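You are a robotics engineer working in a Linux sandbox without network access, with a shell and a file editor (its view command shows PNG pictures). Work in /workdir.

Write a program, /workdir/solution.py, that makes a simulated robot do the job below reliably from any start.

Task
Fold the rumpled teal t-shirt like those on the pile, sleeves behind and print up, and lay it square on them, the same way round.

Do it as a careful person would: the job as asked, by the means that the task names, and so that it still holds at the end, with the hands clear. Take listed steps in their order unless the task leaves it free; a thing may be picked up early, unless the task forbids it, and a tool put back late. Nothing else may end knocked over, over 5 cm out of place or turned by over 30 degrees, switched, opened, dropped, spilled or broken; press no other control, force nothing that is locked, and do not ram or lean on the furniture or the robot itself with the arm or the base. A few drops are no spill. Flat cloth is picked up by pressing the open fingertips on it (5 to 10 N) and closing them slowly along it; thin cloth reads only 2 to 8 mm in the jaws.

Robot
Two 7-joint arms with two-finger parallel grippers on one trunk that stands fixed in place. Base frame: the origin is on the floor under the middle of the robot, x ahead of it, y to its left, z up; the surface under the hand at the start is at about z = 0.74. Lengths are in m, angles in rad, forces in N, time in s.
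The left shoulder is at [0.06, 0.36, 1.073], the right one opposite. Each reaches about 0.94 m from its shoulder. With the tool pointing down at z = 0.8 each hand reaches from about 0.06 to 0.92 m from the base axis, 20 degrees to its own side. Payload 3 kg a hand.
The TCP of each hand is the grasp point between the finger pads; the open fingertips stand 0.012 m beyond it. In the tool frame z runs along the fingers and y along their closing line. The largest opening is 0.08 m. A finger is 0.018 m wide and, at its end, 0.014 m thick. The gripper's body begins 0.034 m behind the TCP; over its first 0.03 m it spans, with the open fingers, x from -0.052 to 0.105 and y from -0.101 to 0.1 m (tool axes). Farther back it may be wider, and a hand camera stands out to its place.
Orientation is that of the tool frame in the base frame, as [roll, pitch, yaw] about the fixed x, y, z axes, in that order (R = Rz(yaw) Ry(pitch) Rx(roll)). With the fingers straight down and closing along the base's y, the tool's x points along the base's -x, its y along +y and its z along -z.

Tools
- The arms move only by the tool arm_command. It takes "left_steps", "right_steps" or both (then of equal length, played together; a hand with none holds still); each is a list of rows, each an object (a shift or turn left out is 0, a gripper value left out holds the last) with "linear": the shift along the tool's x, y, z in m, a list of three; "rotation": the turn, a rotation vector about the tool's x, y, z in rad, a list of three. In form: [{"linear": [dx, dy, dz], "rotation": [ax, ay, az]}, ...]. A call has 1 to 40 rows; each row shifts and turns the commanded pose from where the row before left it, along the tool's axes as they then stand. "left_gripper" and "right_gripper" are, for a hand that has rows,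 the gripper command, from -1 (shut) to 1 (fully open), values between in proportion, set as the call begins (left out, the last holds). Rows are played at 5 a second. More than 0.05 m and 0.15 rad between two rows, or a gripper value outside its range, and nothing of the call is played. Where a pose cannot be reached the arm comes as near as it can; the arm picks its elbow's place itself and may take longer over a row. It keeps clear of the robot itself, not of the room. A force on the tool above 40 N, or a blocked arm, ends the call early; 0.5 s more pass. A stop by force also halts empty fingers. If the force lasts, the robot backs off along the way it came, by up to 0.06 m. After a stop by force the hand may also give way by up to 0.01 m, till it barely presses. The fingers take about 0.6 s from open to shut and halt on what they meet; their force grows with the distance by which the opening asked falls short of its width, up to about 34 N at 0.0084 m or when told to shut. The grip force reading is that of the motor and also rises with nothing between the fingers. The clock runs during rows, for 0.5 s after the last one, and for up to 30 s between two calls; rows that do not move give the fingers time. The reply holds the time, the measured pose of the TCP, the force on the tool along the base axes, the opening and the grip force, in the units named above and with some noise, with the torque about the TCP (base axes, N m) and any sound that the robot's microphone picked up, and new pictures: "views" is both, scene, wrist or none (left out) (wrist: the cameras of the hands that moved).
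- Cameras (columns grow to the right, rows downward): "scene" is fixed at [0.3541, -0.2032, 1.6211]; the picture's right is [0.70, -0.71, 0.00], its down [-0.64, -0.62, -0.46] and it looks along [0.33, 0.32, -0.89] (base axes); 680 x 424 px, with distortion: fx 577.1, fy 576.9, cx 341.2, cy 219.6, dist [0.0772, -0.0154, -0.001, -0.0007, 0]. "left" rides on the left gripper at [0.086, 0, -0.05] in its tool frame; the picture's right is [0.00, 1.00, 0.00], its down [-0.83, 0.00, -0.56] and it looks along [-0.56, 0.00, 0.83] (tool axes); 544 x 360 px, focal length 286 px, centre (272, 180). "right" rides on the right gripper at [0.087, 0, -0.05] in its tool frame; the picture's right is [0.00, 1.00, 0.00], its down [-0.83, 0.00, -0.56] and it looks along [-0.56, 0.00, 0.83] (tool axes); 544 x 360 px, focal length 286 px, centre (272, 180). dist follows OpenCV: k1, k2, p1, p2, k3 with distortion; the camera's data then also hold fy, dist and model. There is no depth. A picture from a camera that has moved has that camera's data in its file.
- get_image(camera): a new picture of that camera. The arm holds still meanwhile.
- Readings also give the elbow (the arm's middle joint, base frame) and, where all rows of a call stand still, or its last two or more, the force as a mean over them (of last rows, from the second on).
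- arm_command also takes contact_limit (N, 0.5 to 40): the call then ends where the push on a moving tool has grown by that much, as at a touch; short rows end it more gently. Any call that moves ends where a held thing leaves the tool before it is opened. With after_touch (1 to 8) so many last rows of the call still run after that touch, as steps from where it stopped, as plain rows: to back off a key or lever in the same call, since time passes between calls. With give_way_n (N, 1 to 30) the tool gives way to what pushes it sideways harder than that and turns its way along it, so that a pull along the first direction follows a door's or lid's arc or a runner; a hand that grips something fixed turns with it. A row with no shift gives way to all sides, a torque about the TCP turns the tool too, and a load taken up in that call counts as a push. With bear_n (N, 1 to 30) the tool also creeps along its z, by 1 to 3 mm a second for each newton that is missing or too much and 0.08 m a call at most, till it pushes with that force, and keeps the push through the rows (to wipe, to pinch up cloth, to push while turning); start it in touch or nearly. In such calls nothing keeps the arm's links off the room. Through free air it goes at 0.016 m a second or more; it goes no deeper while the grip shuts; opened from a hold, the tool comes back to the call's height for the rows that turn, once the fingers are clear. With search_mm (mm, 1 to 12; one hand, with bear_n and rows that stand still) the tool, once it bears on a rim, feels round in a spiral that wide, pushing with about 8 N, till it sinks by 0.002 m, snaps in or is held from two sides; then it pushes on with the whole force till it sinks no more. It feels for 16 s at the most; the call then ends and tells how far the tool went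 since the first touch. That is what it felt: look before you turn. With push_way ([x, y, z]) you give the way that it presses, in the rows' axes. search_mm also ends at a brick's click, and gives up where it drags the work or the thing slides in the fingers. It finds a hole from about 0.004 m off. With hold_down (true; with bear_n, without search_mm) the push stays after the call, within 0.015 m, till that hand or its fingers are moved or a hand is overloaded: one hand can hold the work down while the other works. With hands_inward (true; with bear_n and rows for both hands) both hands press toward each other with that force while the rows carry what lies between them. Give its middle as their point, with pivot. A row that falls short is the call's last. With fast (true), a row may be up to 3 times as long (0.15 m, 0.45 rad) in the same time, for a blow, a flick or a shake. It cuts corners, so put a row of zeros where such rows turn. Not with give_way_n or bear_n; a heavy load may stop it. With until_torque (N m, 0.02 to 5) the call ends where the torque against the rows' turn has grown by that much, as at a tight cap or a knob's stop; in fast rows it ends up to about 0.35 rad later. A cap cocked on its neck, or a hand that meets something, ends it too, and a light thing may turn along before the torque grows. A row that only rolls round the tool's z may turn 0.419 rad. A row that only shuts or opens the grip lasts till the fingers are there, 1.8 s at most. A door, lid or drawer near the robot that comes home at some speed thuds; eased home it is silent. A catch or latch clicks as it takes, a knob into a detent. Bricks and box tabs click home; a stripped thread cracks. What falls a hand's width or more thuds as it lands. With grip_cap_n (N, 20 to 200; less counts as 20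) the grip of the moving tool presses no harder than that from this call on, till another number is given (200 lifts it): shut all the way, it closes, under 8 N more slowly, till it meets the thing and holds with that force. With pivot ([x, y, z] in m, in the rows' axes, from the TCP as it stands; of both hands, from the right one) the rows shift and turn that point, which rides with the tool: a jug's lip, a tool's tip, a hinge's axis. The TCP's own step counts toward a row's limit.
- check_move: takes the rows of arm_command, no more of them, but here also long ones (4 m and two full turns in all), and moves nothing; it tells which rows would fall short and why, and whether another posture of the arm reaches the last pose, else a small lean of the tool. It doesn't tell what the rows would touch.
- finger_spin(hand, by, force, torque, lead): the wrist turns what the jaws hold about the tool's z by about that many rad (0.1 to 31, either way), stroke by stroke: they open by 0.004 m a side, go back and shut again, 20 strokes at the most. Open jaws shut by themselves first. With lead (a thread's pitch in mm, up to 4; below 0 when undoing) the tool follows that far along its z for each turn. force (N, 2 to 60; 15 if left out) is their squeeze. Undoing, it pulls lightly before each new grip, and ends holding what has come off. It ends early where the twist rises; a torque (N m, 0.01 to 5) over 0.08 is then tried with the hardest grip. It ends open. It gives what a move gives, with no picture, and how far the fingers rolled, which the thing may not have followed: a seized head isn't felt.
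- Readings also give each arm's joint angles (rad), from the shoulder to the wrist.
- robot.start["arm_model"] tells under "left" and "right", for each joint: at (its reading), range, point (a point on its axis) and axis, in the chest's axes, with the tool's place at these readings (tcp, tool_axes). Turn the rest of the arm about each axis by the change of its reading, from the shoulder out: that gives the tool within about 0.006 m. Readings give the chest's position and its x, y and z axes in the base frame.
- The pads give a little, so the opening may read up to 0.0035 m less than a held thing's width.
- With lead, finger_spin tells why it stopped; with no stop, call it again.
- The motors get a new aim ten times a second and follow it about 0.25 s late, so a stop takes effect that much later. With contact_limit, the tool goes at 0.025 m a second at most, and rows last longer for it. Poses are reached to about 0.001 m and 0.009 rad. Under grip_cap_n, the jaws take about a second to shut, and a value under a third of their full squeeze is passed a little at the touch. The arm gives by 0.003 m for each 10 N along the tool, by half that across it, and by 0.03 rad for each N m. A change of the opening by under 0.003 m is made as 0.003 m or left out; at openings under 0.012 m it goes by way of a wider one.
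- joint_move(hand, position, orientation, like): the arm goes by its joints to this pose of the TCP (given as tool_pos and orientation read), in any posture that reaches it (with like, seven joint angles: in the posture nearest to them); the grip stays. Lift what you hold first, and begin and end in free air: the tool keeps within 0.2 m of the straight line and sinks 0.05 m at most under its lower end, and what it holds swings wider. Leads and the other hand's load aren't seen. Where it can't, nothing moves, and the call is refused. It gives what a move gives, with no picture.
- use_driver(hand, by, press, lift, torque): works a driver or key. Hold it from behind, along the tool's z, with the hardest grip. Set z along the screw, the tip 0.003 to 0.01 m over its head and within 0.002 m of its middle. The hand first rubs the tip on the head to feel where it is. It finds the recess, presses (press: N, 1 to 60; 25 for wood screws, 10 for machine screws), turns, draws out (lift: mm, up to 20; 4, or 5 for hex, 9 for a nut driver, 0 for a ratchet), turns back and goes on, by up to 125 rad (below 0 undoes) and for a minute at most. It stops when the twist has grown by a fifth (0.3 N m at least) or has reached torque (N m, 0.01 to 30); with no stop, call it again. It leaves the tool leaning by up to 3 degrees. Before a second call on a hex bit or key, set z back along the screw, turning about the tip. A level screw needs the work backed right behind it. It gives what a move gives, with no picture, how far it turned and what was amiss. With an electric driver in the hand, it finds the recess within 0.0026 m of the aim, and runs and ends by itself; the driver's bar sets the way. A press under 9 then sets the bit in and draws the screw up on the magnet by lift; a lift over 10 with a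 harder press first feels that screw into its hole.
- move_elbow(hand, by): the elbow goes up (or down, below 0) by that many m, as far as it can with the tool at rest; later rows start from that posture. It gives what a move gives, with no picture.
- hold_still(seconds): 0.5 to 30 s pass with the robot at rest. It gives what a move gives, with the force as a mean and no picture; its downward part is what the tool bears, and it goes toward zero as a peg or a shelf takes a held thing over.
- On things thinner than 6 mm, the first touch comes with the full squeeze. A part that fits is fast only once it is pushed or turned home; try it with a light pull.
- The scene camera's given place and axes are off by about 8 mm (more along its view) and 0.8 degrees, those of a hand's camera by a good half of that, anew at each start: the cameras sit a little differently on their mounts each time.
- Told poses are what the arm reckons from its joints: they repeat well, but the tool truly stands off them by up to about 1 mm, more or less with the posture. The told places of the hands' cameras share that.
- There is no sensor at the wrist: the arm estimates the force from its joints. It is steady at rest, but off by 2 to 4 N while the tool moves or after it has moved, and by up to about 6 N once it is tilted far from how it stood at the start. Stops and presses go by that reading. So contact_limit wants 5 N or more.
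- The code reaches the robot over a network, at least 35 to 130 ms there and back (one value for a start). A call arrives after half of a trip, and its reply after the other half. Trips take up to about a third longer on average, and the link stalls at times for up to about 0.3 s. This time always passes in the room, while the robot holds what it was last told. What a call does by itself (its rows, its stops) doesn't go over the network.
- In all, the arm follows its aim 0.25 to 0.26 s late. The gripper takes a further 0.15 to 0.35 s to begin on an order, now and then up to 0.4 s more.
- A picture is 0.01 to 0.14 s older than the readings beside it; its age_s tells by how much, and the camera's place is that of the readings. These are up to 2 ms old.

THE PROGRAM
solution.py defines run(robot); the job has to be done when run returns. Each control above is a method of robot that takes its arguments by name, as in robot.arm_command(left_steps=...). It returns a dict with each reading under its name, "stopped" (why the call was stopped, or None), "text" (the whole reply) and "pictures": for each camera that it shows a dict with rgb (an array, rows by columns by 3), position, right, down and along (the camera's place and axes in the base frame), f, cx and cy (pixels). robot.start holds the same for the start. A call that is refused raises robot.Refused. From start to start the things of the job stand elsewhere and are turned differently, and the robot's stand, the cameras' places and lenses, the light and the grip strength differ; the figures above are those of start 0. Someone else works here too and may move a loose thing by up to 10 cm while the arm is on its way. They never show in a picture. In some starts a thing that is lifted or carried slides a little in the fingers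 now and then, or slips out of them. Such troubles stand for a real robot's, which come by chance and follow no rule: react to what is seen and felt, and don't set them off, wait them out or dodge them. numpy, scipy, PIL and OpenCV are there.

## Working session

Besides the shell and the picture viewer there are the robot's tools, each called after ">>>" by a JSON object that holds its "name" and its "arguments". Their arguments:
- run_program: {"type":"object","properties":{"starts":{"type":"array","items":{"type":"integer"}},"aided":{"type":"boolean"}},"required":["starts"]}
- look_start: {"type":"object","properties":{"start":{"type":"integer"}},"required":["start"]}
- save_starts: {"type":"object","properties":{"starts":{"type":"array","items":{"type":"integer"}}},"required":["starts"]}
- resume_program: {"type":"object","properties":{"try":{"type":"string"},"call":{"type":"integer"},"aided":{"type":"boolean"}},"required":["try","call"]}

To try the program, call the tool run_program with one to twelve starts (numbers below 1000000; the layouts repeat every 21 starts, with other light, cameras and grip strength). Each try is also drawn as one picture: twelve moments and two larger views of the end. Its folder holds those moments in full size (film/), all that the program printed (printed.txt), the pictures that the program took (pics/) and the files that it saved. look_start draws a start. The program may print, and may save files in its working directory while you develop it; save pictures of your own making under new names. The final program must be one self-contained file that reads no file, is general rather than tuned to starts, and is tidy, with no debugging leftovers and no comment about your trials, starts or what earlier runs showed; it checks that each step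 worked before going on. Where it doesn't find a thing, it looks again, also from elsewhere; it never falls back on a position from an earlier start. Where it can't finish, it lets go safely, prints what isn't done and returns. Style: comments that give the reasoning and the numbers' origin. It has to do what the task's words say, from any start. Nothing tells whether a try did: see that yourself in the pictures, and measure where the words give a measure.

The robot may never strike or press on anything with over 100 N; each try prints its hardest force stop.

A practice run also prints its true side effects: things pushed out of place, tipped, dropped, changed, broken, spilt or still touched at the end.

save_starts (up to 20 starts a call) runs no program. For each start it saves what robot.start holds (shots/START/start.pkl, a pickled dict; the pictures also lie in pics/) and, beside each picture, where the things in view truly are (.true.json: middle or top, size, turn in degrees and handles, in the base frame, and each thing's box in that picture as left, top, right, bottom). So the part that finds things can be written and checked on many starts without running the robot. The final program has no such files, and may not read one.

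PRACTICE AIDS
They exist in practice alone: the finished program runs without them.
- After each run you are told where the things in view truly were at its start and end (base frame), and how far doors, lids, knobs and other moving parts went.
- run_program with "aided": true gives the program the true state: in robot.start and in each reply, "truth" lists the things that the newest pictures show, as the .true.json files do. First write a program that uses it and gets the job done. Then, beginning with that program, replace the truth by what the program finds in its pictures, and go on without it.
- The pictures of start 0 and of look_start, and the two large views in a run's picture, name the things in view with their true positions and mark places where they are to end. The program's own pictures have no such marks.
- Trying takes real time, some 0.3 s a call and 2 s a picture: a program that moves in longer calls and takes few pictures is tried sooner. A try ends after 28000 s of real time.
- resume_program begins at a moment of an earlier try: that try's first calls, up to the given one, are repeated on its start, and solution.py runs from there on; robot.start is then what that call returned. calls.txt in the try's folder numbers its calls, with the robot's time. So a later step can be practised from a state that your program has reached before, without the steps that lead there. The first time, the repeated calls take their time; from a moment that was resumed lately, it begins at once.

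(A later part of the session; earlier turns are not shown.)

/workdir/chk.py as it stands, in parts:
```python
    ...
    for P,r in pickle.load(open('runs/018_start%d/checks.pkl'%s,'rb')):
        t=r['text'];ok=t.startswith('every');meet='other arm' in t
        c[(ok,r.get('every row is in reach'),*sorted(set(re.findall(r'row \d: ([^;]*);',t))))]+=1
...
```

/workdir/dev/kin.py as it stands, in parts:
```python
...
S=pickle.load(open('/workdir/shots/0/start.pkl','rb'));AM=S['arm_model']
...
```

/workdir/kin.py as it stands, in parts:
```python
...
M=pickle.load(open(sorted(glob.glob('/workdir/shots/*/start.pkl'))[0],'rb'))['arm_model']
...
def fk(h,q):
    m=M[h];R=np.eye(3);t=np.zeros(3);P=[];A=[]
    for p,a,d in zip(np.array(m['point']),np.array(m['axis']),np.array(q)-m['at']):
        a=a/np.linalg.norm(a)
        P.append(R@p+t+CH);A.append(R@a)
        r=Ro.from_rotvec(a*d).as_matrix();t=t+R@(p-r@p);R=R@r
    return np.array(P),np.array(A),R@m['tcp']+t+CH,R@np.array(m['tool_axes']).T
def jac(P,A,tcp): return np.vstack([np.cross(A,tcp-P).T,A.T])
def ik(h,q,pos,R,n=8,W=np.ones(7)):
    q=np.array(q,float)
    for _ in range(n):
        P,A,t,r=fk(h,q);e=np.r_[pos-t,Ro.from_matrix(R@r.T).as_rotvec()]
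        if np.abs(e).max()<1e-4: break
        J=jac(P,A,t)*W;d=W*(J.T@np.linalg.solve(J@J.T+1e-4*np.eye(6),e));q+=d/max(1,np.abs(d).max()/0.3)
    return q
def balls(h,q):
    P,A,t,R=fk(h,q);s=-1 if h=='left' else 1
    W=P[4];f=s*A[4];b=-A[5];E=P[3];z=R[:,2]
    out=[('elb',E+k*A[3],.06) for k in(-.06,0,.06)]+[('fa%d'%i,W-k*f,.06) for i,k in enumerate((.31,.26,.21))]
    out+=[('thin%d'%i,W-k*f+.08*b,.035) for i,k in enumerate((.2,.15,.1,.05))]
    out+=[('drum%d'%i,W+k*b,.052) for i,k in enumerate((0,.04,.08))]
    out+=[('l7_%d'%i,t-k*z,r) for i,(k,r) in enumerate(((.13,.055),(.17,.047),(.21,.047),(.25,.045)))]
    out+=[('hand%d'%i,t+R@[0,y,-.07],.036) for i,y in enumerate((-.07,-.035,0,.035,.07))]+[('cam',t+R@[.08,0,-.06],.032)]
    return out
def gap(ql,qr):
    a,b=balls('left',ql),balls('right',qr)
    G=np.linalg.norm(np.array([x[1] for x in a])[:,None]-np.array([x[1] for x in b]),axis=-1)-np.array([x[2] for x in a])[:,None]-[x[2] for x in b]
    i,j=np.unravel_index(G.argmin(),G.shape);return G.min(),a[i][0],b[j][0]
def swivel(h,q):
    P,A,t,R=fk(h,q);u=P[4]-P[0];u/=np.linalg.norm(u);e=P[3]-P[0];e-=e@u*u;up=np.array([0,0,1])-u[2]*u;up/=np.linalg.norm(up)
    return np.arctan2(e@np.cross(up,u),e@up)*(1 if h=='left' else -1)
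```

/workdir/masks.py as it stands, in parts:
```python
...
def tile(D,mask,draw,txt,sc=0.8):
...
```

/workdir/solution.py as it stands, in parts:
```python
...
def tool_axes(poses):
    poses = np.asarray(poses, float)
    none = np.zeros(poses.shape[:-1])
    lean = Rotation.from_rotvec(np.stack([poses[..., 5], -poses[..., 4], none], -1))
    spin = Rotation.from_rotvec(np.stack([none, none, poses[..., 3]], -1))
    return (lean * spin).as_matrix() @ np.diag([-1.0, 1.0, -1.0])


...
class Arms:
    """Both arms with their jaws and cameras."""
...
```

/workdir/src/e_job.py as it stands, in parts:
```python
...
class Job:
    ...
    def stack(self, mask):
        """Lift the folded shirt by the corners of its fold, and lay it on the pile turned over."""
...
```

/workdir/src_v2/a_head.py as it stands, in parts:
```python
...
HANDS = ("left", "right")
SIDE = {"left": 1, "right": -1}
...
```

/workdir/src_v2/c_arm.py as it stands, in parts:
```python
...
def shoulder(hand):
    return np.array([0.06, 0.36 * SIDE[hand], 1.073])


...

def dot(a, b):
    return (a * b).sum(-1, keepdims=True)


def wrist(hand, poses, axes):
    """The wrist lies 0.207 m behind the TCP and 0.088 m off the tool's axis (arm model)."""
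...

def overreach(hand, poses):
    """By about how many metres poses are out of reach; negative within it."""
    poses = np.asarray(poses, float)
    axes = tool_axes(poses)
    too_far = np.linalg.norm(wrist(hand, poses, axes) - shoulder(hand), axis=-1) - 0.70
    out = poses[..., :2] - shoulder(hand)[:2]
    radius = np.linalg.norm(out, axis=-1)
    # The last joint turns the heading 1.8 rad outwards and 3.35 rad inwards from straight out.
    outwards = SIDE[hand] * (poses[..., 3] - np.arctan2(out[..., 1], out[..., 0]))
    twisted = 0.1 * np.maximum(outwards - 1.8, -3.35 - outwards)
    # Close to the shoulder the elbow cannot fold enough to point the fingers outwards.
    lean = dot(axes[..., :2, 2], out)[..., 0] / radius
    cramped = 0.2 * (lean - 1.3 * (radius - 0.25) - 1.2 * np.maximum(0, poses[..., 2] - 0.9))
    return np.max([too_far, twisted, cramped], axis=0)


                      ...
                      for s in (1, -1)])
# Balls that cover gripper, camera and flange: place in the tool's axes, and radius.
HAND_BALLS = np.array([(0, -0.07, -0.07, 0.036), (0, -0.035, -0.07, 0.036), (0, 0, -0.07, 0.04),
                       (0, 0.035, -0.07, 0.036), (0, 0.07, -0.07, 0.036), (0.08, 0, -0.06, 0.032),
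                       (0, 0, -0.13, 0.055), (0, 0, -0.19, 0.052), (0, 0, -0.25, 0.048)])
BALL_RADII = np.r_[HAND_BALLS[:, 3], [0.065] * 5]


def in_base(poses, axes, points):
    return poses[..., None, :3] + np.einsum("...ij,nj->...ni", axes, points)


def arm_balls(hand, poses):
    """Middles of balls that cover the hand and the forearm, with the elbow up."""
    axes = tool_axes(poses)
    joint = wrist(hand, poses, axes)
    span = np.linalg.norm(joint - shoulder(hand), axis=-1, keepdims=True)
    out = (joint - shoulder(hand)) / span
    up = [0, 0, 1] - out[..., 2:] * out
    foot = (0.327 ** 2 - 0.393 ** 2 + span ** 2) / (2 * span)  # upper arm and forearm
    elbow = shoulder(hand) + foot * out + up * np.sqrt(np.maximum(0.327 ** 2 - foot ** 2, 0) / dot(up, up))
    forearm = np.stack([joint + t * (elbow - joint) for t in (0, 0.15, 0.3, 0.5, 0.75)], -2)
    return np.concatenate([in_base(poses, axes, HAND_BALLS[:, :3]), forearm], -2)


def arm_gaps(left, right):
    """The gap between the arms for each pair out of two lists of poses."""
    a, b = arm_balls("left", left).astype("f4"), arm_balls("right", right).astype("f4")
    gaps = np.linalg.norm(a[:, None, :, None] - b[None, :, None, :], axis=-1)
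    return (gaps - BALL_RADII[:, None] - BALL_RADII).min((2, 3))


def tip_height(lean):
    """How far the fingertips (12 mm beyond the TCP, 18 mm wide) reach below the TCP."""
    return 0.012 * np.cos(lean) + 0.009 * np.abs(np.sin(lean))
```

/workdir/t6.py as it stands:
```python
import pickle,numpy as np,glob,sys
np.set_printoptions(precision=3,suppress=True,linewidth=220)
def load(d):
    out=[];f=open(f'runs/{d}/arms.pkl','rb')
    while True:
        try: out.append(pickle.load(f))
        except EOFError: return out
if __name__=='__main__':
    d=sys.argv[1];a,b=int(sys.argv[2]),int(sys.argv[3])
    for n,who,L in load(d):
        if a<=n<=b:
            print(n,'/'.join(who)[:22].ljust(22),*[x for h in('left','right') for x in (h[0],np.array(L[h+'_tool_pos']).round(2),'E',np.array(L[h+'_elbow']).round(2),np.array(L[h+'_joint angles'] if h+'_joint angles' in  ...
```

View /workdir/m.png

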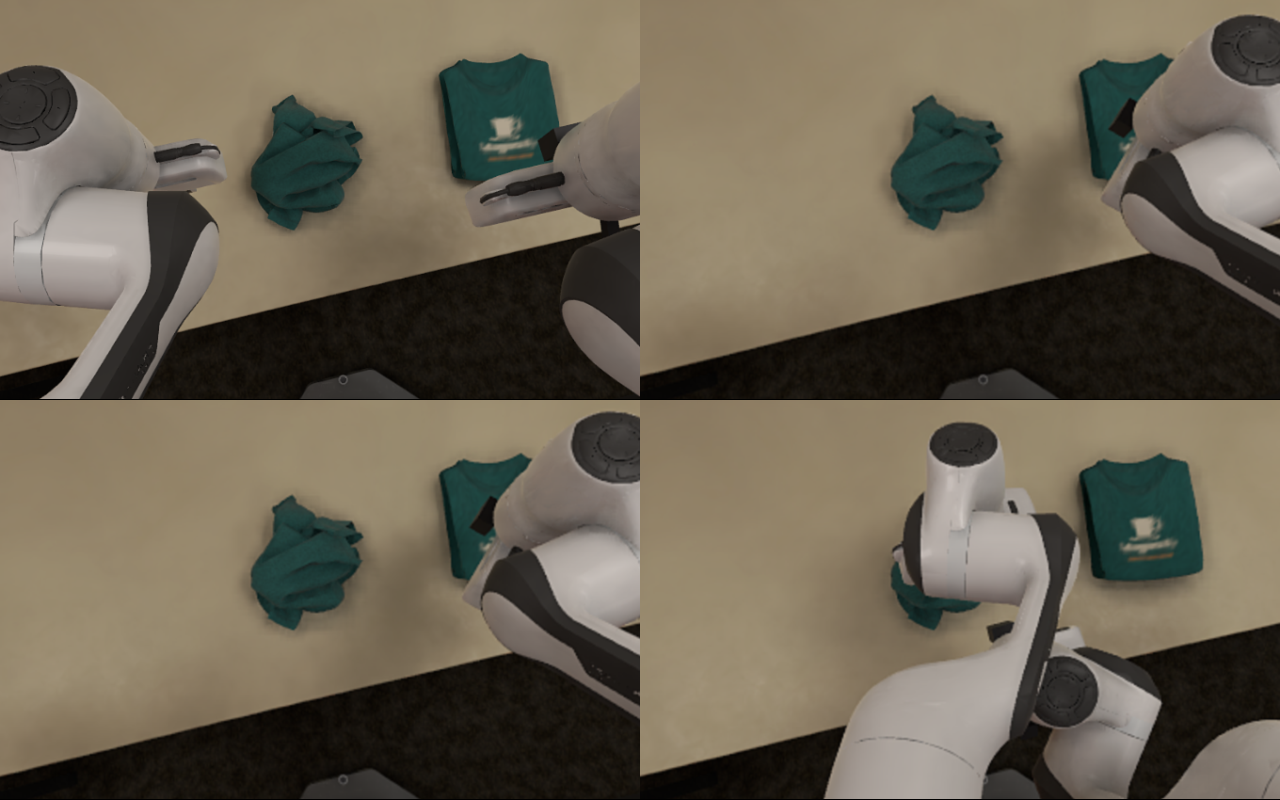

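```bash
cd /workdir; sed -i 's/b=-A\[5\];/b=s*A[5];/' kin.py; python - <<'E'
from kin import *
from t6 import load
ok=[]
for d in sorted(glob.glob('runs/019_*')):
    for n,who,L in load(d[5:]):
        q=[L[h+'_joint angles'] for h in('left','right')]
        g=gap(*q);T=L['text']
        if 'other arm' in T: print(d[9:],n,who[-1],'%.3f'%g[0],g[1:],'sw %.2f %.2f'%(swivel('left',q[0]),swivel('right',q[1])),bool(L['stopped']),T[T.find('other arm')+10:T.find('other arm')+40].replace('\n',' ') if not L['stopped'] else '')
        else: ok.append((round(g[0],3),g[1:],d[5:],n,who[-1]))
ok.sort()
for o in ok[:12]: print(o)
for n,who,L in load('019_start1'):
    if n in (74,): print(L['text'])
E
```

```text
start0 60 pinch 0.000 ('thin1', 'l7_3') sw -0.25 0.04 False  short by 0.01 m and 0.0 rad) 
start0 125 fold 0.008 ('thin2', 'l7_3') sw -0.22 0.02 False  short by 0.011 m and 0.035 ra
start0 196 fold 0.016 ('thin2', 'l7_3') sw -0.35 -0.30 False  short by 0.017 m and 0.052 ra
start1 74 stack 0.005 ('l7_2', 'drum2') sw 0.80 0.03 False  short by 0.011 m and 0.017 ra
start1 76 brush_off 0.003 ('l7_2', 'drum2') sw 0.94 -0.01 False  short by 0.003 m and 0.0 rad)
start1 136 pinch 0.007 ('thin2', 'l7_3') sw -0.21 0.01 True 
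start1 185 pinch 0.000 ('thin2', 'l7_3') sw -0.17 -0.23 False  short by 0.01 m and 0.0 rad) 
start10 78 stack -0.001 ('l7_2', 'drum2') sw -0.47 -0.11 True 
start10 145 brush_off 0.065 ('drum2', 'l7_0') sw 1.18 -0.60 False  short by 0.009 m and 0.0 rad)
start10 154 stack 0.007 ('l7_2', 'drum2') sw 0.94 -0.15 False  short by 0.011 m and 0.035 ra
start10 207 pinch 0.000 ('thin2', 'l7_3') sw -0.20 -0.03 False  short by 0.01 m and 0.0 rad) 
start13 60 pinch 0.018 ('drum2', 'l7_2') sw -0.19 -0.08 True 
start13 125 fold 0.002 ('thin2', 'l7_3') sw -0.34 0.04 False  short by 0.003 m and 0.017 ra
start13 127 brush_off 0.011 ('thin2', 'l7_3') sw -0.19 0.07 False  short by 0.011 m and 0.0 rad)
start13 135 stack 0.005 ('drum2', 'l7_2') sw 0.15 0.58 True 
start13 197 stack -0.001 ('drum2', 'l7_2') sw 0.31 0.99 False  short by 0.011 m and 0.07 rad
start16 78 stack 0.002 ('drum2', 'l7_2') sw 0.74 1.24 False  short by 0.021 m and 0.087 ra
start16 146 pinch 0.037 ('thin2', 'l7_3') sw -0.34 0.85 True 
start16 195 pinch 0.036 ('drum2', 'l7_1') sw -0.25 0.56 True 
start17 98 pinch_lowest 0.006 ('hand0', 'drum2') sw 0.79 -0.81 False  short by 0.033 m and 0.035 ra
start17 142 brush_off 0.033 ('drum2', 'l7_0') sw 1.26 -0.35 False  short by 0.009 m and 0.0 rad)
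start2 57 pinch 0.015 ('thin2', 'l7_3') sw -0.30 0.01 True 
start2 121 fold 0.004 ('thin2', 'l7_3') sw -0.32 -0.02 False  short by 0.02 m and 0.052 rad
start2 189 pinch 0.009 ('thin1', 'l7_3') sw -0.27 0.41 True 
start3 60 pinch -0.002 ('thin2', 'l7_3') sw -0.17 -0.00 False  short by 0.01 m and 0.0 rad) 
start3 62 put_down 0.001 ('thin2', 'l7_3') sw -0.15 -0.00 False  short by 0.004 m and 0.0 rad)
start3 122 pinch 0.022 ('drum2', 'l7_2') sw -0.30 0.18 True 
start3 139 pinch_lowest -0.008 ('drum2', 'l7_0') sw 1.15 0.79 False  short by 0.008 m and 0.017 ra
start3 140 pinch -0.012 ('drum2', 'hand4') sw 1.47 0.79 False  short by 0.017 m and 0.105 ra
start3 142 put_down -0.011 ('drum2', 'hand4') sw 1.47 0.79 False  short by 0.005 m and 0.0 rad)
start5 77 stack 0.005 ('drum2', 'l7_2') sw 0.67 0.31 False  short by 0.021 m and 0.087 ra
start5 144 pinch 0.024 ('thin2', 'l7_3') sw -0.43 0.19 True 
start5 193 pinch 0.004 ('thin1', 'drum2') sw -0.40 -0.94 True 
start6 98 pinch_lowest 0.011 ('hand0', 'drum2') sw 0.87 0.07 False  short by 0.033 m and 0.035 ra
start6 154 stack 0.004 ('drum2', 'l7_1') sw 0.29 0.78 False  short by 0.019 m and 0.035 ra
start7 146 pinch 0.011 ('thin2', 'l7_3') sw -0.22 -0.00 True 
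start7 195 pinch 0.025 ('thin2', 'l7_3') sw -0.27 -0.02 True 
start9 77 stack 0.004 ('drum2', 'l7_2') sw 0.51 0.65 False  short by 0.015 m and 0.052 ra
start9 147 fold 0.014 ('thin2', 'l7_3') sw -0.30 -0.66 False  short by 0.02 m and 0.052 rad
start9 161 stack 0.002 ('drum2', 'drum2') sw 0.58 -0.14 False  short by 0.01 m and 0.035 rad
start9 215 pinch 0.024 ('thin2', 'l7_3') sw -0.17 -1.02 True 
(np.float64(-0.028), ('elb', 'thin0'), '019_start9', 145, 'set_jaws')
(np.float64(-0.028), ('elb', 'thin0'), '019_start9', 146, 'set_jaws')
(np.float64(-0.024), ('fa0', 'thin0'), '019_start5', 180, 'lay')
(np.float64(-0.023), ('elb', 'thin0'), '019_start9', 193, 'pinch')
(np.float64(-0.023), ('elb', 'thin0'), '019_start9', 194, 'set_jaws')
(np.float64(-0.023), ('elb', 'thin0'), '019_start9', 195, 'set_jaws')
(np.float64(-0.021), ('thin1', 'thin0'), '019_start5', 188, 'fold')
(np.float64(-0.021), ('thin1', 'thin0'), '019_start5', 189, 'set_jaws')
(np.float64(-0.018), ('elb', 'thin0'), '019_start9', 144, 'pinch')
(np.float64(-0.012), ('drum2', 'hand4'), '019_start3', 141, 'set_jaws')
(np.float64(-0.012), ('fa0', 'thin1'), '019_start5', 171, 'pinch')
(np.float64(-0.012), ('fa0', 'thin1'), '019_start5', 172, 'set_jaws')
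time_s: 208.2
left_tool_pos: [0.5331, -0.2833, 0.9135]
left_orientation: [-3.129, 0.166, 1.747]
left_wrist_force: [-0.1, 1.2, 0.7]
left_wrist_torque: [0.01, 0.25, 0.1]
left_width: 0.0
left_finger_force: 18.0
left_joint angles: [0.426, 1.136, 0.909, 1.066, -0.798, 1.121, -0.182]
left_elbow: [0.313, 0.1732, 1.16]
left hand out of reach, approached as far as the arm can: row 16 (row 16: the arm would meet the other arm; short by 0.011 m and 0.017 rad)
right_tool_pos: [0.5485, -0.4199, 0.9079]
right_orientation: [-3.141, -0.003, -1.398]
right_wrist_force: [0.2, -0.7, -0.5]
right_wrist_torque: [0.26, 0.03, 0.05]
right_width: 0.0
right_finger_force: 17.9
right_joint angles: [-0.387, 0.103, 0.264, 2.421, -0.052, 0.62, -1.827]
right_elbow: [0.1722, -0.3819, 1.3791]
left joints allow a turn about the tool's z of: [3.491, -2.443]
right joints allow a turn about the tool's z of: [3.316, -1.745]
chest position: [-0.0001, -0.0002, 1.0731]
chest axes: [[1.0, 0.0, 0.0001], [0.0, 1.0, 0.0001], [-0.0001, -0.0001, 1.0]]
```

```bash
cd /workdir; cat > t7.py <<'E'
from kin import *
from t6 import load
import importlib.util,sys
sp=importlib.util.spec_from_file_location('sol','solution.py');S=importlib.util.module_from_spec(sp);sp.loader.exec_module(S)
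def pose(L,h):
    a=S.Arms.__new__(S.Arms);a.reading=L;return a.pose(h)
D=load('019_start2');k=0
for (n0,w0,A),(n,who,B) in zip(D,D[1:]):
    if who[-1] in('look','release','part_hands') and not B['stopped']:
        for h in S.HANDS:
            p0,p1=pose(A,h),pose(B,h)
            if np.linalg.norm(p1-p0)<0.02: continue
            q=np.array(A[h+'_joint angles']);q0=q.copy()
            P,_,t,R=fk(h,q);off=t-p0[:3]
            N=int(max(np.linalg.norm((p1-p0)[:3])/0.045,np.linalg.norm((p1-p0)[3:])/0.125))+1
            for s in np.linspace(0,1,N+1)[1:]:
                p=p0+s*(p1-p0);q=ik(h,q,p[:3]+off,S.tool_axes(p))
            qb=np.array(B[h+'_joint angles'])
            print(n,who[-1],h,N,'sw0 %.2f real %.2f sim %.2f'%(swivel(h,q0),swivel(h,qb),swivel(h,q)),q0[:3].round(2),qb[:3].round(2),q[:3].round(2))
E
python t7.py | head -60
```

```text
2 look left 11 sw0 0.17 real 0.03 sim 0.03 [-0.12 -0.43 -0.36] [0.18 0.1  0.22] [0.17 0.1  0.23]
2 look right 7 sw0 0.20 real -0.14 sim -0.15 [-0.06 -0.44 -0.42] [ 0.04  0.52 -0.26] [ 0.04  0.52 -0.27]
13 release left 2 sw0 -0.00 real 0.00 sim 0.00 [-0.14  0.04 -0.02] [-0.14 -0.04 -0.02] [-0.14 -0.04 -0.02]
23 release left 2 sw0 0.02 real -0.02 sim -0.03 [-0.28  0.11  0.2 ] [-0.27 -0.11  0.22] [-0.29 -0.11  0.24]
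23 release right 2 sw0 0.01 real 0.01 sim 0.00 [0.5  0.26 0.05] [0.49 0.08 0.07] [0.49 0.08 0.06]
24 look left 11 sw0 -0.02 real 0.09 sim 0.09 [-0.27 -0.11  0.22] [-0.16  0.13  0.59] [-0.15  0.12  0.59]
24 look right 11 sw0 0.01 real -0.18 sim -0.16 [0.49 0.08 0.07] [ 0.07  0.53 -0.32] [ 0.06  0.53 -0.3 ]
33 release left 2 sw0 0.03 real -0.03 sim -0.04 [-0.23  0.11  0.26] [-0.23 -0.12  0.29] [-0.25 -0.12  0.31]
33 release right 2 sw0 0.02 real 0.01 sim 0.01 [0.55 0.3  0.08] [0.53 0.13 0.1 ] [0.54 0.14 0.1 ]
34 look left 10 sw0 -0.03 real 0.06 sim 0.05 [-0.23 -0.12  0.29] [-0.03  0.11  0.45] [0.01 0.11 0.4 ]
34 look right 14 sw0 0.01 real -0.20 sim -0.18 [0.53 0.13 0.1 ] [ 0.1   0.54 -0.36] [ 0.08  0.54 -0.33]
47 release left 2 sw0 0.05 real -0.05 sim -0.06 [-0.39  0.13  0.41] [-0.39 -0.12  0.45] [-0.43 -0.12  0.49]
47 release right 2 sw0 -0.06 real -0.04 sim -0.04 [ 0.75  0.38 -0.15] [ 0.76  0.22 -0.18] [ 0.77  0.22 -0.18]
48 look left 17 sw0 -0.05 real 0.14 sim 0.15 [-0.39 -0.12  0.45] [-0.35  0.15  0.82] [-0.39  0.15  0.86]
48 look right 11 sw0 -0.04 real -0.24 sim -0.27 [ 0.76  0.22 -0.18] [ 0.14  0.54 -0.42] [ 0.17  0.55 -0.47]
55 look left 16 sw0 0.29 real -0.25 sim -0.25 [-1.31  0.29  1.61] [-1.76 -0.22  1.99] [-1.76 -0.22  1.99]
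55 look right 11 sw0 -0.00 real -0.24 sim -0.23 [ 0.52  0.36 -0.01] [ 0.14  0.54 -0.43] [ 0.13  0.54 -0.41]
60 part_hands left 3 sw0 -0.35 real -0.42 sim -0.30 [-2.17 -0.75  2.62] [-2.04 -0.58  2.33] [-2.18 -0.52  2.52]
60 part_hands right 3 sw0 0.00 real 0.01 sim 0.01 [0.44 0.02 0.11] [ 0.38 -0.26 -0.06] [ 0.37 -0.26 -0.04]
61 look left 25 sw0 -0.42 real -0.74 sim -0.76 [-2.04 -0.58  2.33] [-1.61 -0.55  1.54] [-1.6  -0.57  1.52]
61 look right 8 sw0 0.01 real -0.21 sim -0.24 [ 0.38 -0.26 -0.06] [ 0.1   0.54 -0.37] [ 0.14  0.55 -0.43]
72 release left 2 sw0 0.12 real -0.05 sim -0.06 [-1.26  0.13  1.1 ] [-1.29 -0.06  1.12] [-1.33 -0.06  1.16]
82 release left 2 sw0 -0.45 real -0.50 sim -0.46 [-1.79 -0.47  1.9 ] [-1.39 -0.5   1.42] [-1.37 -0.46  1.41]
82 release right 2 sw0 -0.02 real -0.01 sim -0.01 [ 0.65  0.25 -0.08] [ 0.65  0.07 -0.09] [ 0.66  0.07 -0.1 ]
83 look left 11 sw0 -0.50 real -1.00 sim -0.99 [-1.39 -0.5   1.42] [-1.66 -0.73  1.4 ] [-1.65 -0.72  1.4 ]
83 look right 11 sw0 -0.01 real -0.26 sim -0.26 [ 0.65  0.07 -0.09] [ 0.16  0.56 -0.45] [ 0.16  0.55 -0.46]
94 release left 2 sw0 -0.35 real -0.41 sim -0.36 [-1.73 -0.38  1.95] [-1.21 -0.42  1.36] [-1.18 -0.37  1.32]
94 release right 2 sw0 -0.07 real -0.04 sim -0.04 [ 0.89  0.32 -0.22] [ 0.92  0.15 -0.27] [ 0.93  0.16 -0.28]
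95 look left 16 sw0 -0.41 real -1.02 sim -1.03 [-1.21 -0.42  1.36] [-1.66 -0.75  1.39] [-1.66 -0.75  1.38]
95 look right 12 sw0 -0.04 real -0.37 sim -0.36 [ 0.92  0.15 -0.27] [ 0.27  0.59 -0.63] [ 0.26  0.58 -0.61]
108 release left 2 sw0 -0.54 real -0.60 sim -0.56 [-1.64 -0.56  1.86] [-1.31 -0.6   1.45] [-1.3  -0.56  1.44]
108 release right 2 sw0 -0.16 real -0.11 sim -0.12 [ 1.02  0.4  -0.42] [ 1.08  0.24 -0.5 ] [ 1.09  0.24 -0.5 ]
109 look left 17 sw0 -0.60 real -1.18 sim -1.20 [-1.31 -0.6   1.45] [-1.69 -0.85  1.31] [-1.7  -0.86  1.3 ]
109 look right 11 sw0 -0.11 real -0.43 sim -0.46 [ 1.08  0.24 -0.5 ] [ 0.31  0.62 -0.72] [ 0.32  0.63 -0.75]
116 look left 15 sw0 -0.82 real -1.21 sim -1.22 [-1.24 -0.81  1.53] [-1.69 -0.87  1.28] [-1.7  -0.88  1.28]
116 look right 12 sw0 -0.11 real -0.43 sim -0.45 [ 0.88  0.35 -0.32] [ 0.32  0.61 -0.73] [ 0.34  0.62 -0.75]
124 part_hands left 3 sw0 -0.23 real -0.35 sim -0.19 [-2.27 -0.67  2.76] [-2.07 -0.5   2.38] [-2.31 -0.42  2.68]
124 part_hands right 3 sw0 0.06 real -0.07 sim -0.09 [0.27 0.16 0.42] [ 0.09 -0.16  0.46] [ 0.01 -0.17  0.54]
125 look left 25 sw0 -0.35 real -0.54 sim -0.54 [-2.07 -0.5   2.38] [-1.61 -0.41  1.68] [-1.61 -0.41  1.67]
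125 look right 10 sw0 -0.07 real 0.06 sim 0.08 [ 0.09 -0.16  0.46] [-0.22  0.51  0.12] [-0.23  0.51  0.14]
139 part_hands left 3 sw0 0.46 real 0.31 sim 0.31 [0.23 0.74 0.7 ] [-0.07  0.44  0.77] [-0.08  0.44  0.78]
139 part_hands right 3 sw0 1.39 real 1.44 sim 1.43 [-1.26  1.35  1.67] [-1.49  1.35  1.79] [-1.49  1.35  1.79]
144 look left 11 sw0 -0.09 real 0.17 sim 0.18 [-0.72 -0.41  0.21] [-0.45  0.16  0.92] [-0.48  0.17  0.96]
144 look right 3 sw0 0.99 real 0.99 sim 0.99 [-0.73  0.88  1.36] [-0.82  0.89  1.34] [-0.82  0.89  1.33]
155 release left 2 sw0 0.06 real -0.06 sim -0.07 [-1.13  0.07  0.97] [-1.12 -0.07  0.96] [-1.15 -0.07  0.99]
165 release left 2 sw0 -0.44 real -0.50 sim -0.45 [-1.79 -0.46  1.9 ] [-1.37 -0.5   1.42] [-1.35 -0.45  1.4 ]
165 release right 2 sw0 0.88 real 0.87 sim 0.87 [-0.79  0.93  1.28] [-0.92  0.87  1.49] [-0.92  0.87  1.49]
166 look left 11 sw0 -0.50 real -1.00 sim -0.99 [-1.37 -0.5   1.42] [-1.65 -0.73  1.4 ] [-1.64 -0.72  1.4 ]
166 look right 11 sw0 0.87 real 0.92 sim 0.90 [-0.92  0.87  1.49] [-0.82  0.85  1.27] [-0.82  0.84  1.26]
179 release left 2 sw0 -1.17 real -1.18 sim -1.17 [-1.5  -1.19  1.71] [-1.42 -1.17  1.5 ] [-1.42 -1.17  1.5 ]
179 release right 2 sw0 1.03 real 1.03 sim 1.03 [-0.69  1.1   1.29] [-0.77  1.04  1.46] [-0.77  1.03  1.45]
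180 look left 10 sw0 -1.18 real -0.95 sim -0.94 [-1.42 -1.17  1.5 ] [-1.64 -0.7   1.43] [-1.64 -0.69  1.44]
180 look right 13 sw0 1.03 real 0.89 sim 0.89 [-0.77  1.04  1.46] [-0.81  0.83  1.24] [-0.81  0.83  1.25]
187 look left 15 sw0 -0.47 real -0.96 sim -0.97 [-1.25 -0.47  1.6 ] [-1.64 -0.71  1.41] [-1.63 -0.71  1.41]
187 look right 11 sw0 1.10 real 0.89 sim 0.89 [-0.61  1.12  1.4 ] [-0.8   0.84  1.24] [-0.8   0.84  1.24]
192 part_hands left 3 sw0 -0.34 real -0.39 sim -0.30 [-2.22 -0.79  2.66] [-2.13 -0.6   2.41] [-2.24 -0.55  2.56]
192 part_hands right 3 sw0 0.41 real 0.58 sim 0.53 [-0.79  0.42  1.35] [-1.55  0.59  1.87] [-1.58  0.55  1.89]
```

```bash
cd /workdir; cat fake.py t5.py; python - <<'E'
import pickle,glob,numpy as np
for f in sorted(glob.glob('/workdir/shots/*/start.pkl'))[:20]:
    S=pickle.load(open(f,'rb'));m=S['arm_model']
    print(f.split('/')[-2],np.round(m['left']['point'][0],3),np.round(m['right']['point'][0],3),np.round(S['chest position'],3),np.round(S['left_joint angles'],2),np.round(S['right_joint angles'],2))
E
```

```text
"""dry run: kinematic fake robot, pictures re-rendered from a flat map"""
import sys,os,pickle,glob,time
os.makedirs('/tmp/fk',exist_ok=True);os.chdir('/tmp/fk');os.system('rm -f *')
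exec(open('/workdir/solution.py').read())
class Fake:
    class Refused(Exception): pass
    def __init__(s,st,seq):
        s.start=pickle.load(open('/workdir/shots/%d/start.pkl'%st,'rb'));s.L=dict(s.start);s.seq=seq;s.k=0
        s.base=[pickle.load(open('/workdir/runs/006_start%d/%s.pkl'%(st,n),'rb')) for n in ('sr','sl')]
        s.start['truth']=s.base[0]['truth']+s.base[1]['truth']
    def arm_command(s,**k):
        L=s.L=dict(s.L);L['stopped']=None
        for h in HANDS:
            p=np.array(L[h+'_tool_pos']);R=Rotation.from_euler('xyz',L[h+'_orientation'])
            assert len(k.get(h+'_steps',[]))<=40
            for r in k.get(h+'_steps',[]):
                assert np.linalg.norm(r['linear'])<=0.05 and np.linalg.norm(r.get('rotation',[0]))<=0.15
                p=p+R.apply(r['linear']);R=R*Rotation.from_rotvec(r.get('rotation',[0,0,0]))
            L[h+'_tool_pos']=p;L[h+'_orientation']=R.as_euler('xyz')
            if h+'_gripper' in k: L[h+'_width']=max(0.003,(k[h+'_gripper']+1)*0.04)
        L['time_s']+=0.5+0.2*max(len(k.get(h+'_steps',[])) for h in HANDS);return L
    def get_image(s,camera):
        if camera=='scene': return {}
        R=Rotation.from_euler('xyz',s.L[camera+'_orientation']);p=dict(position=np.array(s.L[camera+'_tool_pos'])+R.apply([0.086,0,-0.05]),right=R.apply([0,1,0]),down=R.apply(unit([-0.83,0,-0.56])),along=R.apply(unit([-0.56,0,0.83])),f=286,cx=272,cy=180)
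        v,u=np.mgrid[:360,:544];d=p['along']+((u-272)/286)[...,None]*p['right']+((v-180)/286)[...,None]*p['down']
        P=p['position']+d*((0.777-p['position'][2])/np.minimum(d[...,2],-1e-3))[...,None]
        ims=[cv2.remap(b['pic']['rgb'],*np.moveaxis(project(b['pic'],P).astype('f4'),-1,0),1) for b in s.base]
        p['rgb']=np.where(ims[0].any(-1,keepdims=True)&(P[...,1:2]<0.15),ims[0],ims[1]);return {'pictures':{camera:p}}
run(Fake(int(sys.argv[1]),[]));os.system('cut -c1-200 log.txt|head -%s'%sys.argv[2])
import sys,os
os.makedirs('/tmp/fk_start%s'%sys.argv[1],exist_ok=True);os.chdir('/tmp/fk_start%s'%sys.argv[1]);os.system('rm -f *')
exec(open('/workdir/solution.py').read())
src=open('/workdir/t4.py').read();exec(src[src.index('class Fake'):src.index('def rec')])
run(Fake());os.system('grep -v "t=\|pose" log.txt | tr "\n" "|"')
0 [0.06 0.36 0.  ] [ 0.06 -0.36  0.  ] [-0.    -0.     1.073] [ 0.17  0.24  0.09  1.83 -0.02  1.07  0.27] [ 0.1  -0.24  0.08  2.33  0.02  1.05  0.17]
1 [0.06 0.36 0.  ] [ 0.06 -0.36  0.  ] [ 0.    -0.     1.073] [ 0.27 -0.07  0.13  2.29  0.01  0.92  0.39] [-0.06 -0.24 -0.    2.3  -0.    1.08 -0.07]
10 [0.06 0.36 0.  ] [ 0.06 -0.36  0.  ] [-0.     0.     1.073] [ 0.32  0.12  0.09  1.97 -0.01  1.05  0.41] [ 0.1   0.07 -0.03  2.17  0.    0.9   0.07]
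11 [0.06 0.36 0.  ] [ 0.06 -0.36  0.  ] [-0.    -0.     1.073] [ 0.4  -0.08  0.09  2.21  0.01  1.01  0.48] [ 0.21 -0.18  0.09  2.42  0.02  0.91  0.29]
12 [0.06 0.36 0.  ] [ 0.06 -0.36  0.  ] [ 0.    -0.     1.073] [ 0.09 -0.09  0.05  2.16  0.01  1.07  0.14] [ 0.1   0.23  0.09  1.95 -0.02  0.96  0.2 ]
13 [0.06 0.36 0.  ] [ 0.06 -0.36  0.  ] [ 0.    -0.     1.073] [ 0.16  0.16  0.08  1.92 -0.01  1.06  0.25] [ 0.18 -0.4   0.1   2.55  0.04  1.    0.25]
14 [0.06 0.36 0.  ] [ 0.06 -0.36  0.  ] [0.    0.    1.073] [ 0.14 -0.02  0.07  2.28  0.    0.88  0.21] [ 0.3   0.14  0.1   1.96 -0.01  1.05  0.4 ]
15 [0.06 0.36 0.  ] [ 0.06 -0.36  0.  ] [-0.     0.     1.073] [ 0.05 -0.33  0.08  2.36  0.03  1.1   0.12] [ 0.26 -0.22  0.12  2.36  0.03  1.    0.36]
16 [0.06 0.36 0.  ] [ 0.06 -0.36  0.  ] [-0.     0.     1.073] [ 0.13  0.17  0.1   1.79 -0.02  1.18  0.24] [ 0.09 -0.05  0.03  2.15  0.    1.04  0.13]
17 [0.06 0.36 0.  ] [ 0.06 -0.36  0.  ] [-0.    -0.     1.073] [ 0.36 -0.17  0.09  2.18  0.02  1.13  0.44] [ 0.04 -0.18  0.    2.23  0.    1.09  0.04]
18 [0.06 0.36 0.  ] [ 0.06 -0.36  0.  ] [-0.    -0.     1.073] [ 0.24  0.04  0.08  2.17 -0.    0.93  0.33] [ 0.1   0.11  0.05  1.9  -0.01  1.13  0.15]
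19 [0.06 0.36 0.  ] [ 0.06 -0.36  0.  ] [-0.    -0.     1.073] [ 0.18 -0.33  0.15  2.44  0.06  1.04  0.29] [ 0.33  0.08  0.09  2.13 -0.01  0.94  0.42]
2 [0.06 0.36 0.  ] [ 0.06 -0.36  0.  ] [0.    0.    1.073] [ 0.2   0.12  0.11  2.09 -0.02  0.93  0.32] [ 0.14 -0.38  0.13  2.4   0.05  1.12  0.24]
3 [0.06 0.36 0.  ] [ 0.06 -0.36  0.  ] [-0.    -0.     1.073] [ 0.13 -0.07  0.12  2.35  0.01  0.86  0.25] [ 0.17 -0.02  0.08  2.12  0.    1.04  0.25]
4 [0.06 0.36 0.  ] [ 0.06 -0.36  0.  ] [ 0.    -0.     1.073] [-0.56 -0.42  0.05  2.7   0.03  0.86 -0.53] [ 0.58  0.16  0.08  1.96 -0.02  1.02  0.67]
5 [0.06 0.36 0.  ] [ 0.06 -0.36  0.  ] [0.    0.    1.073] [ 0.14  0.2   0.1   1.76 -0.02  1.19  0.25] [ 0.08 -0.04  0.03  2.14  0.    1.03  0.1 ]
6 [0.06 0.36 0.  ] [ 0.06 -0.36  0.  ] [-0.     0.     1.073] [ 0.29 -0.03  0.09  2.1   0.    1.08  0.37] [ 0.09 -0.1   0.05  2.31  0.01  0.93  0.13]
7 [0.06 0.36 0.  ] [ 0.06 -0.36  0.  ] [0.    0.    1.073] [ 0.22 -0.01  0.08  2.22  0.    0.94  0.3 ] [ 0.09  0.04  0.07  1.97 -0.    1.13  0.16]
8 [0.06 0.36 0.  ] [ 0.06 -0.36  0.  ] [-0.    -0.     1.073] [-0.03 -0.44  0.07  2.72  0.04  0.87  0.01] [ 0.32  0.38  0.07  1.69 -0.03  1.07  0.4 ]
9 [0.06 0.36 0.  ] [ 0.06 -0.36  0.  ] [0.    0.    1.073] [ 0.14 -0.02  0.06  2.25  0.    0.92  0.19] [ 0.31 -0.18  0.09  2.21  0.02  1.11  0.39]
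```

```bash
cd /workdir; cp -r src src_v3; python - <<'E'
import re
p='src/c_arm.py';s=open(p).read()
a=s.index('def dot(a, b):');b=s.index('def overreach')
s=s[:a]+'''def dot(a, b):
    return (a * b).sum(-1, keepdims=True)


'''+s[b:]
s=s.replace('''    too_far = np.linalg.norm(wrist(hand, poses, axes) - shoulder(hand), axis=-1) - 0.70
''','''    # The wrist lies 0.207 m behind the TCP and 0.088 m off the tool's axis (arm model).
    back = shoulder(hand) - (poses[..., :3] - 0.207 * axes[..., 2])
    along = dot(back, axes[..., 2])[..., 0]
    too_far = np.hypot(along, np.sqrt(dot(back, back)[..., 0] - along ** 2) - 0.088) - 0.70
''')
a=s.index('# Balls that cover gripper');b=s.index('def tip_height')
s=s[:a]+'''

def in_base(places, axes, points):
    return places[..., None, :3] + np.einsum("...ij,nj->...ni", axes, points)


'''+s[b:]
s=s.rstrip()+'''


# Balls that cover gripper, camera and flange: place in the tool's axes, and radius.
HAND_BALLS = np.array([*((0, y, -0.07, 0.036) for y in np.linspace(-0.07, 0.07, 5)), (0.08, 0, -0.06, 0.032),
                       (0, 0, -0.13, 0.055), (0, 0, -0.17, 0.047), (0, 0, -0.21, 0.047), (0, 0, -0.25, 0.045)])
# Balls that cover the forearm, which bends round the wrist on its inner side: distance from
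# the wrist towards the elbow and towards that side, and radius.
FOREARM_BALLS = np.array([(0, 0, 0.052), (0, 0.04, 0.052), (0, 0.08, 0.052), (0.05, 0.08, 0.035), (0.1, 0.08, 0.035),
                          (0.15, 0.08, 0.035), (0.21, 0, 0.06), (0.26, 0, 0.06), (0.31, 0, 0.06)])
BALL_RADII = np.r_[HAND_BALLS[:, 3], FOREARM_BALLS[:, 2]]


class Linkage:
    """One arm's joints, from the robot's arm model. Each method takes a whole array of postures."""

    def __init__(self, hand, start):
        model = start["arm_model"][hand]
        self.side, self.rest, self.range = SIDE[hand], np.array(model["at"]), np.array(model["range"])
        self.points = np.array(model["point"] + [model["tcp"]]) + start["chest position"]
        self.axes, self.tool = np.array(model["axis"]), np.transpose(model["tool_axes"])

    def frames(self, joints):
        """The points on the joints' axes and the TCP, the joints' axes, and the tool's axes."""
        turned = np.tile(np.eye(3), (len(joints), 1, 1))
        points, axes = [np.tile(self.points[0], (len(joints), 1))], []
        for axis, link, change in zip(self.axes, np.diff(self.points, axis=0), (joints - self.rest).T):
            turned = turned @ Rotation.from_rotvec(np.outer(change, axis)).as_matrix()
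            axes.append(turned @ axis)
            points.append(points[-1] + turned @ link)
        return np.stack(points, 1), np.stack(axes, 1), turned @ self.tool

    def follow(self, joints, start, goals):
        """The postures after going straight to each goal pose, with the least joint motion, as the arm does."""
        joints = np.tile(joints, (len(goals), 1))
        steps = int(np.abs((goals - start) / [0.06, 0.06, 0.06, 0.3, 0.2, 0.2]).max()) + 1
        for share in np.minimum(np.arange(1, steps + 3) / steps, 1):
            poses = start + share * (goals - start)
            points, axes, tool = self.frames(joints)
            error = np.c_[poses[:, :3] - points[:, 7], Rotation.from_matrix(tool_axes(poses) @ tool.swapaxes(1, 2)).as_rotvec()]
            effect = np.dstack([np.cross(axes, points[:, 7:] - points[:, :7]), axes])
            joints += (effect @ np.linalg.solve(effect.swapaxes(1, 2) @ effect + 3e-4 * np.eye(6), error[..., None]))[..., 0]
        return joints

    def balls(self, joints):
        points, axes, tool = self.frames(joints)
        forearm = points[:, 4:5] + self.side * (FOREARM_BALLS[:, :1] * axes[:, 4:5] - FOREARM_BALLS[:, 1:2] * axes[:, 5:6])
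        return np.concatenate([in_base(points[:, 7], tool, HAND_BALLS[:, :3]), forearm], 1).astype("f4")


def arm_gaps(left, right):
    """The gap between the arms for each pair out of two arrays of their balls. The robot stops at about 0.01."""
    squares = dot(left, left)[:, :, None] + dot(right, right)[..., 0] - 2 * np.tensordot(left, right, (2, 2))
    return (np.sqrt(np.abs(squares)) - BALL_RADII[:, None, None] - BALL_RADII).min((1, 3))


'''
open(p,'w').write(s)
E
cat > kfake.py <<'E'
"""kinematic fake: real joint model, min-norm IK, gap and limit log"""
import pickle,numpy as np
from scipy.spatial.transform import Rotation as Ro
import kin
class KFake:
    class Refused(Exception): pass
    def __init__(s,st):
        s.start=pickle.load(open('/workdir/shots/%d/start.pkl'%st,'rb'));s.L=dict(s.start);kin.M=s.start['arm_model'];s.log=[];s.tag=''
        s.q={h:np.array(s.start[h+'_joint angles']) for h in('left','right')};s.rg=np.array(kin.M['left']['range'])
    def out(s):
        L=s.L=dict(s.L);L['stopped']=None;L['text']=''
        for h in s.q:
            P,A,t,R=kin.fk(h,s.q[h]);L[h+'_tool_pos']=t;L[h+'_orientation']=Ro.from_matrix(R).as_euler('xyz');L[h+'_joint angles']=s.q[h].copy();L[h+'_elbow']=P[3]
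        return L
    def arm_command(s,**k):
        aim={h:kin.fk(h,s.q[h])[2:] for h in s.q};n=max(len(k.get(h+'_steps',[])) for h in s.q)
        for i in range(n):
            err=0
            for h in s.q:
                if h+'_steps' in k:
                    r=k[h+'_steps'][i];p,R=aim[h]
                    assert np.linalg.norm(r['linear'])<=0.05 and np.linalg.norm(r.get('rotation',[0]))<=0.15
                    aim[h]=p+R@r['linear'],R@Ro.from_rotvec(r.get('rotation',[0,0,0])).as_matrix()
                    s.q[h]=kin.ik(h,s.q[h],*aim[h]);err=max(err,np.linalg.norm(kin.fk(h,s.q[h])[2]-aim[h][0]))
            lim={h:np.minimum(s.q[h]-s.rg[:,0],s.rg[:,1]-s.q[h]) for h in s.q};hl=min(lim,key=lambda h:lim[h].min())
            s.log.append(dict(tag=s.tag,gap=kin.gap(s.q['left'],s.q['right']),lim=(lim[hl].min(),hl[0]+str(lim[hl].argmin()+1)),err=err,q={h:s.q[h].copy() for h in s.q},aim=dict(aim)))
        L=s.out();L['time_s']+=0.5+0.2*n
        for h in s.q:
            if h+'_gripper' in k: L[h+'_width']=max(0.003,(k[h+'_gripper']+1)*0.04)
        return L
    def joint_move(s,hand,position,orientation,like):
        q=np.array(like,float);R=Ro.from_euler('xyz',orientation).as_matrix();q0=q.copy()
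        for _ in range(30):
            q=kin.ik(hand,q,np.array(position),R,30);P,A,t,r=kin.fk(hand,q);N=np.linalg.svd(kin.jac(P,A,t))[2][-1]
            d=N@(q0-q)
            if abs(d)<0.01: break
            q=q+N*np.clip(d,-0.2,0.2)*0.7
        s.q[hand]=kin.ik(hand,q,np.array(position),R,30);return s.out()
    def get_image(s,camera): return {'pictures':{camera:None}}
E
python - <<'E'
import sys;sys.path.insert(0,'/workdir')
exec(open('/workdir/src/a_head.py').read()+open('/workdir/src/c_arm.py').read())
import kin,pickle,time
from t6 import load
st=pickle.load(open('/workdir/shots/2/start.pkl','rb'));LK={h:Linkage(h,st) for h in HANDS}
for n,who,L in load('019_start2')[50:60]:
    q=[np.array([L[h+'_joint angles']]) for h in HANDS]
    print(n,arm_gaps(*[LK[h].balls(x) for h,x in zip(HANDS,q)]),kin.gap(q[0][0],q[1][0]),LK['left'].frames(q[0])[0][0,7]-L['left_tool_pos'])
t=time.time();g=np.tile([0.6,0,0.9,-1,0,0],(120,1))+np.random.randn(120,6)*0.05
J=LK['left'].follow(st['left_joint angles'],np.r_[st['left_tool_pos'],0,0,0],g);print(time.time()-t,np.abs(LK['left'].frames(J)[0][:,7]-g[:,:3]).max())
B=LK['left'].balls(J);t=time.time();arm_gaps(B,B);print(time.time()-t)
E
```

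```text
51 [[0.144]] (np.float64(0.14383879117940027), 'drum2', 'drum2') [-0.  0. -0.]
52 [[0.154]] (np.float64(0.15416732426372426), 'l7_2', 'drum2') [ 0. -0. -0.]
53 [[0.155]] (np.float64(0.15514270930259233), 'l7_2', 'drum2') [0.    0.001 0.   ]
54 [[0.146]] (np.float64(0.14581203605194432), 'drum2', 'drum2') [-0.     0.001  0.   ]
55 [[0.328]] (np.float64(0.32078005210476845), 'hand0', 'thin0') [-0.  0.  0.]
56 [[0.154]] (np.float64(0.15381234163153426), 'drum2', 'hand4') [-0.    -0.001 -0.   ]
57 [[0.015]] (np.float64(0.015426696815753357), 'thin2', 'l7_3') [-0.     0.001  0.   ]
58 [[0.012]] (np.float64(0.012418502516889057), 'thin2', 'l7_3') [0. 0. 0.]
59 [[0.013]] (np.float64(0.012505157797317576), 'thin2', 'l7_3') [-0.001 -0.    -0.   ]
60 [[0.165]] (np.float64(0.16477565006296432), 'drum2', 'hand4') [-0.001 -0.    -0.   ]
0.013058900833129883 0.00034262578405430677
0.1794123649597168
```

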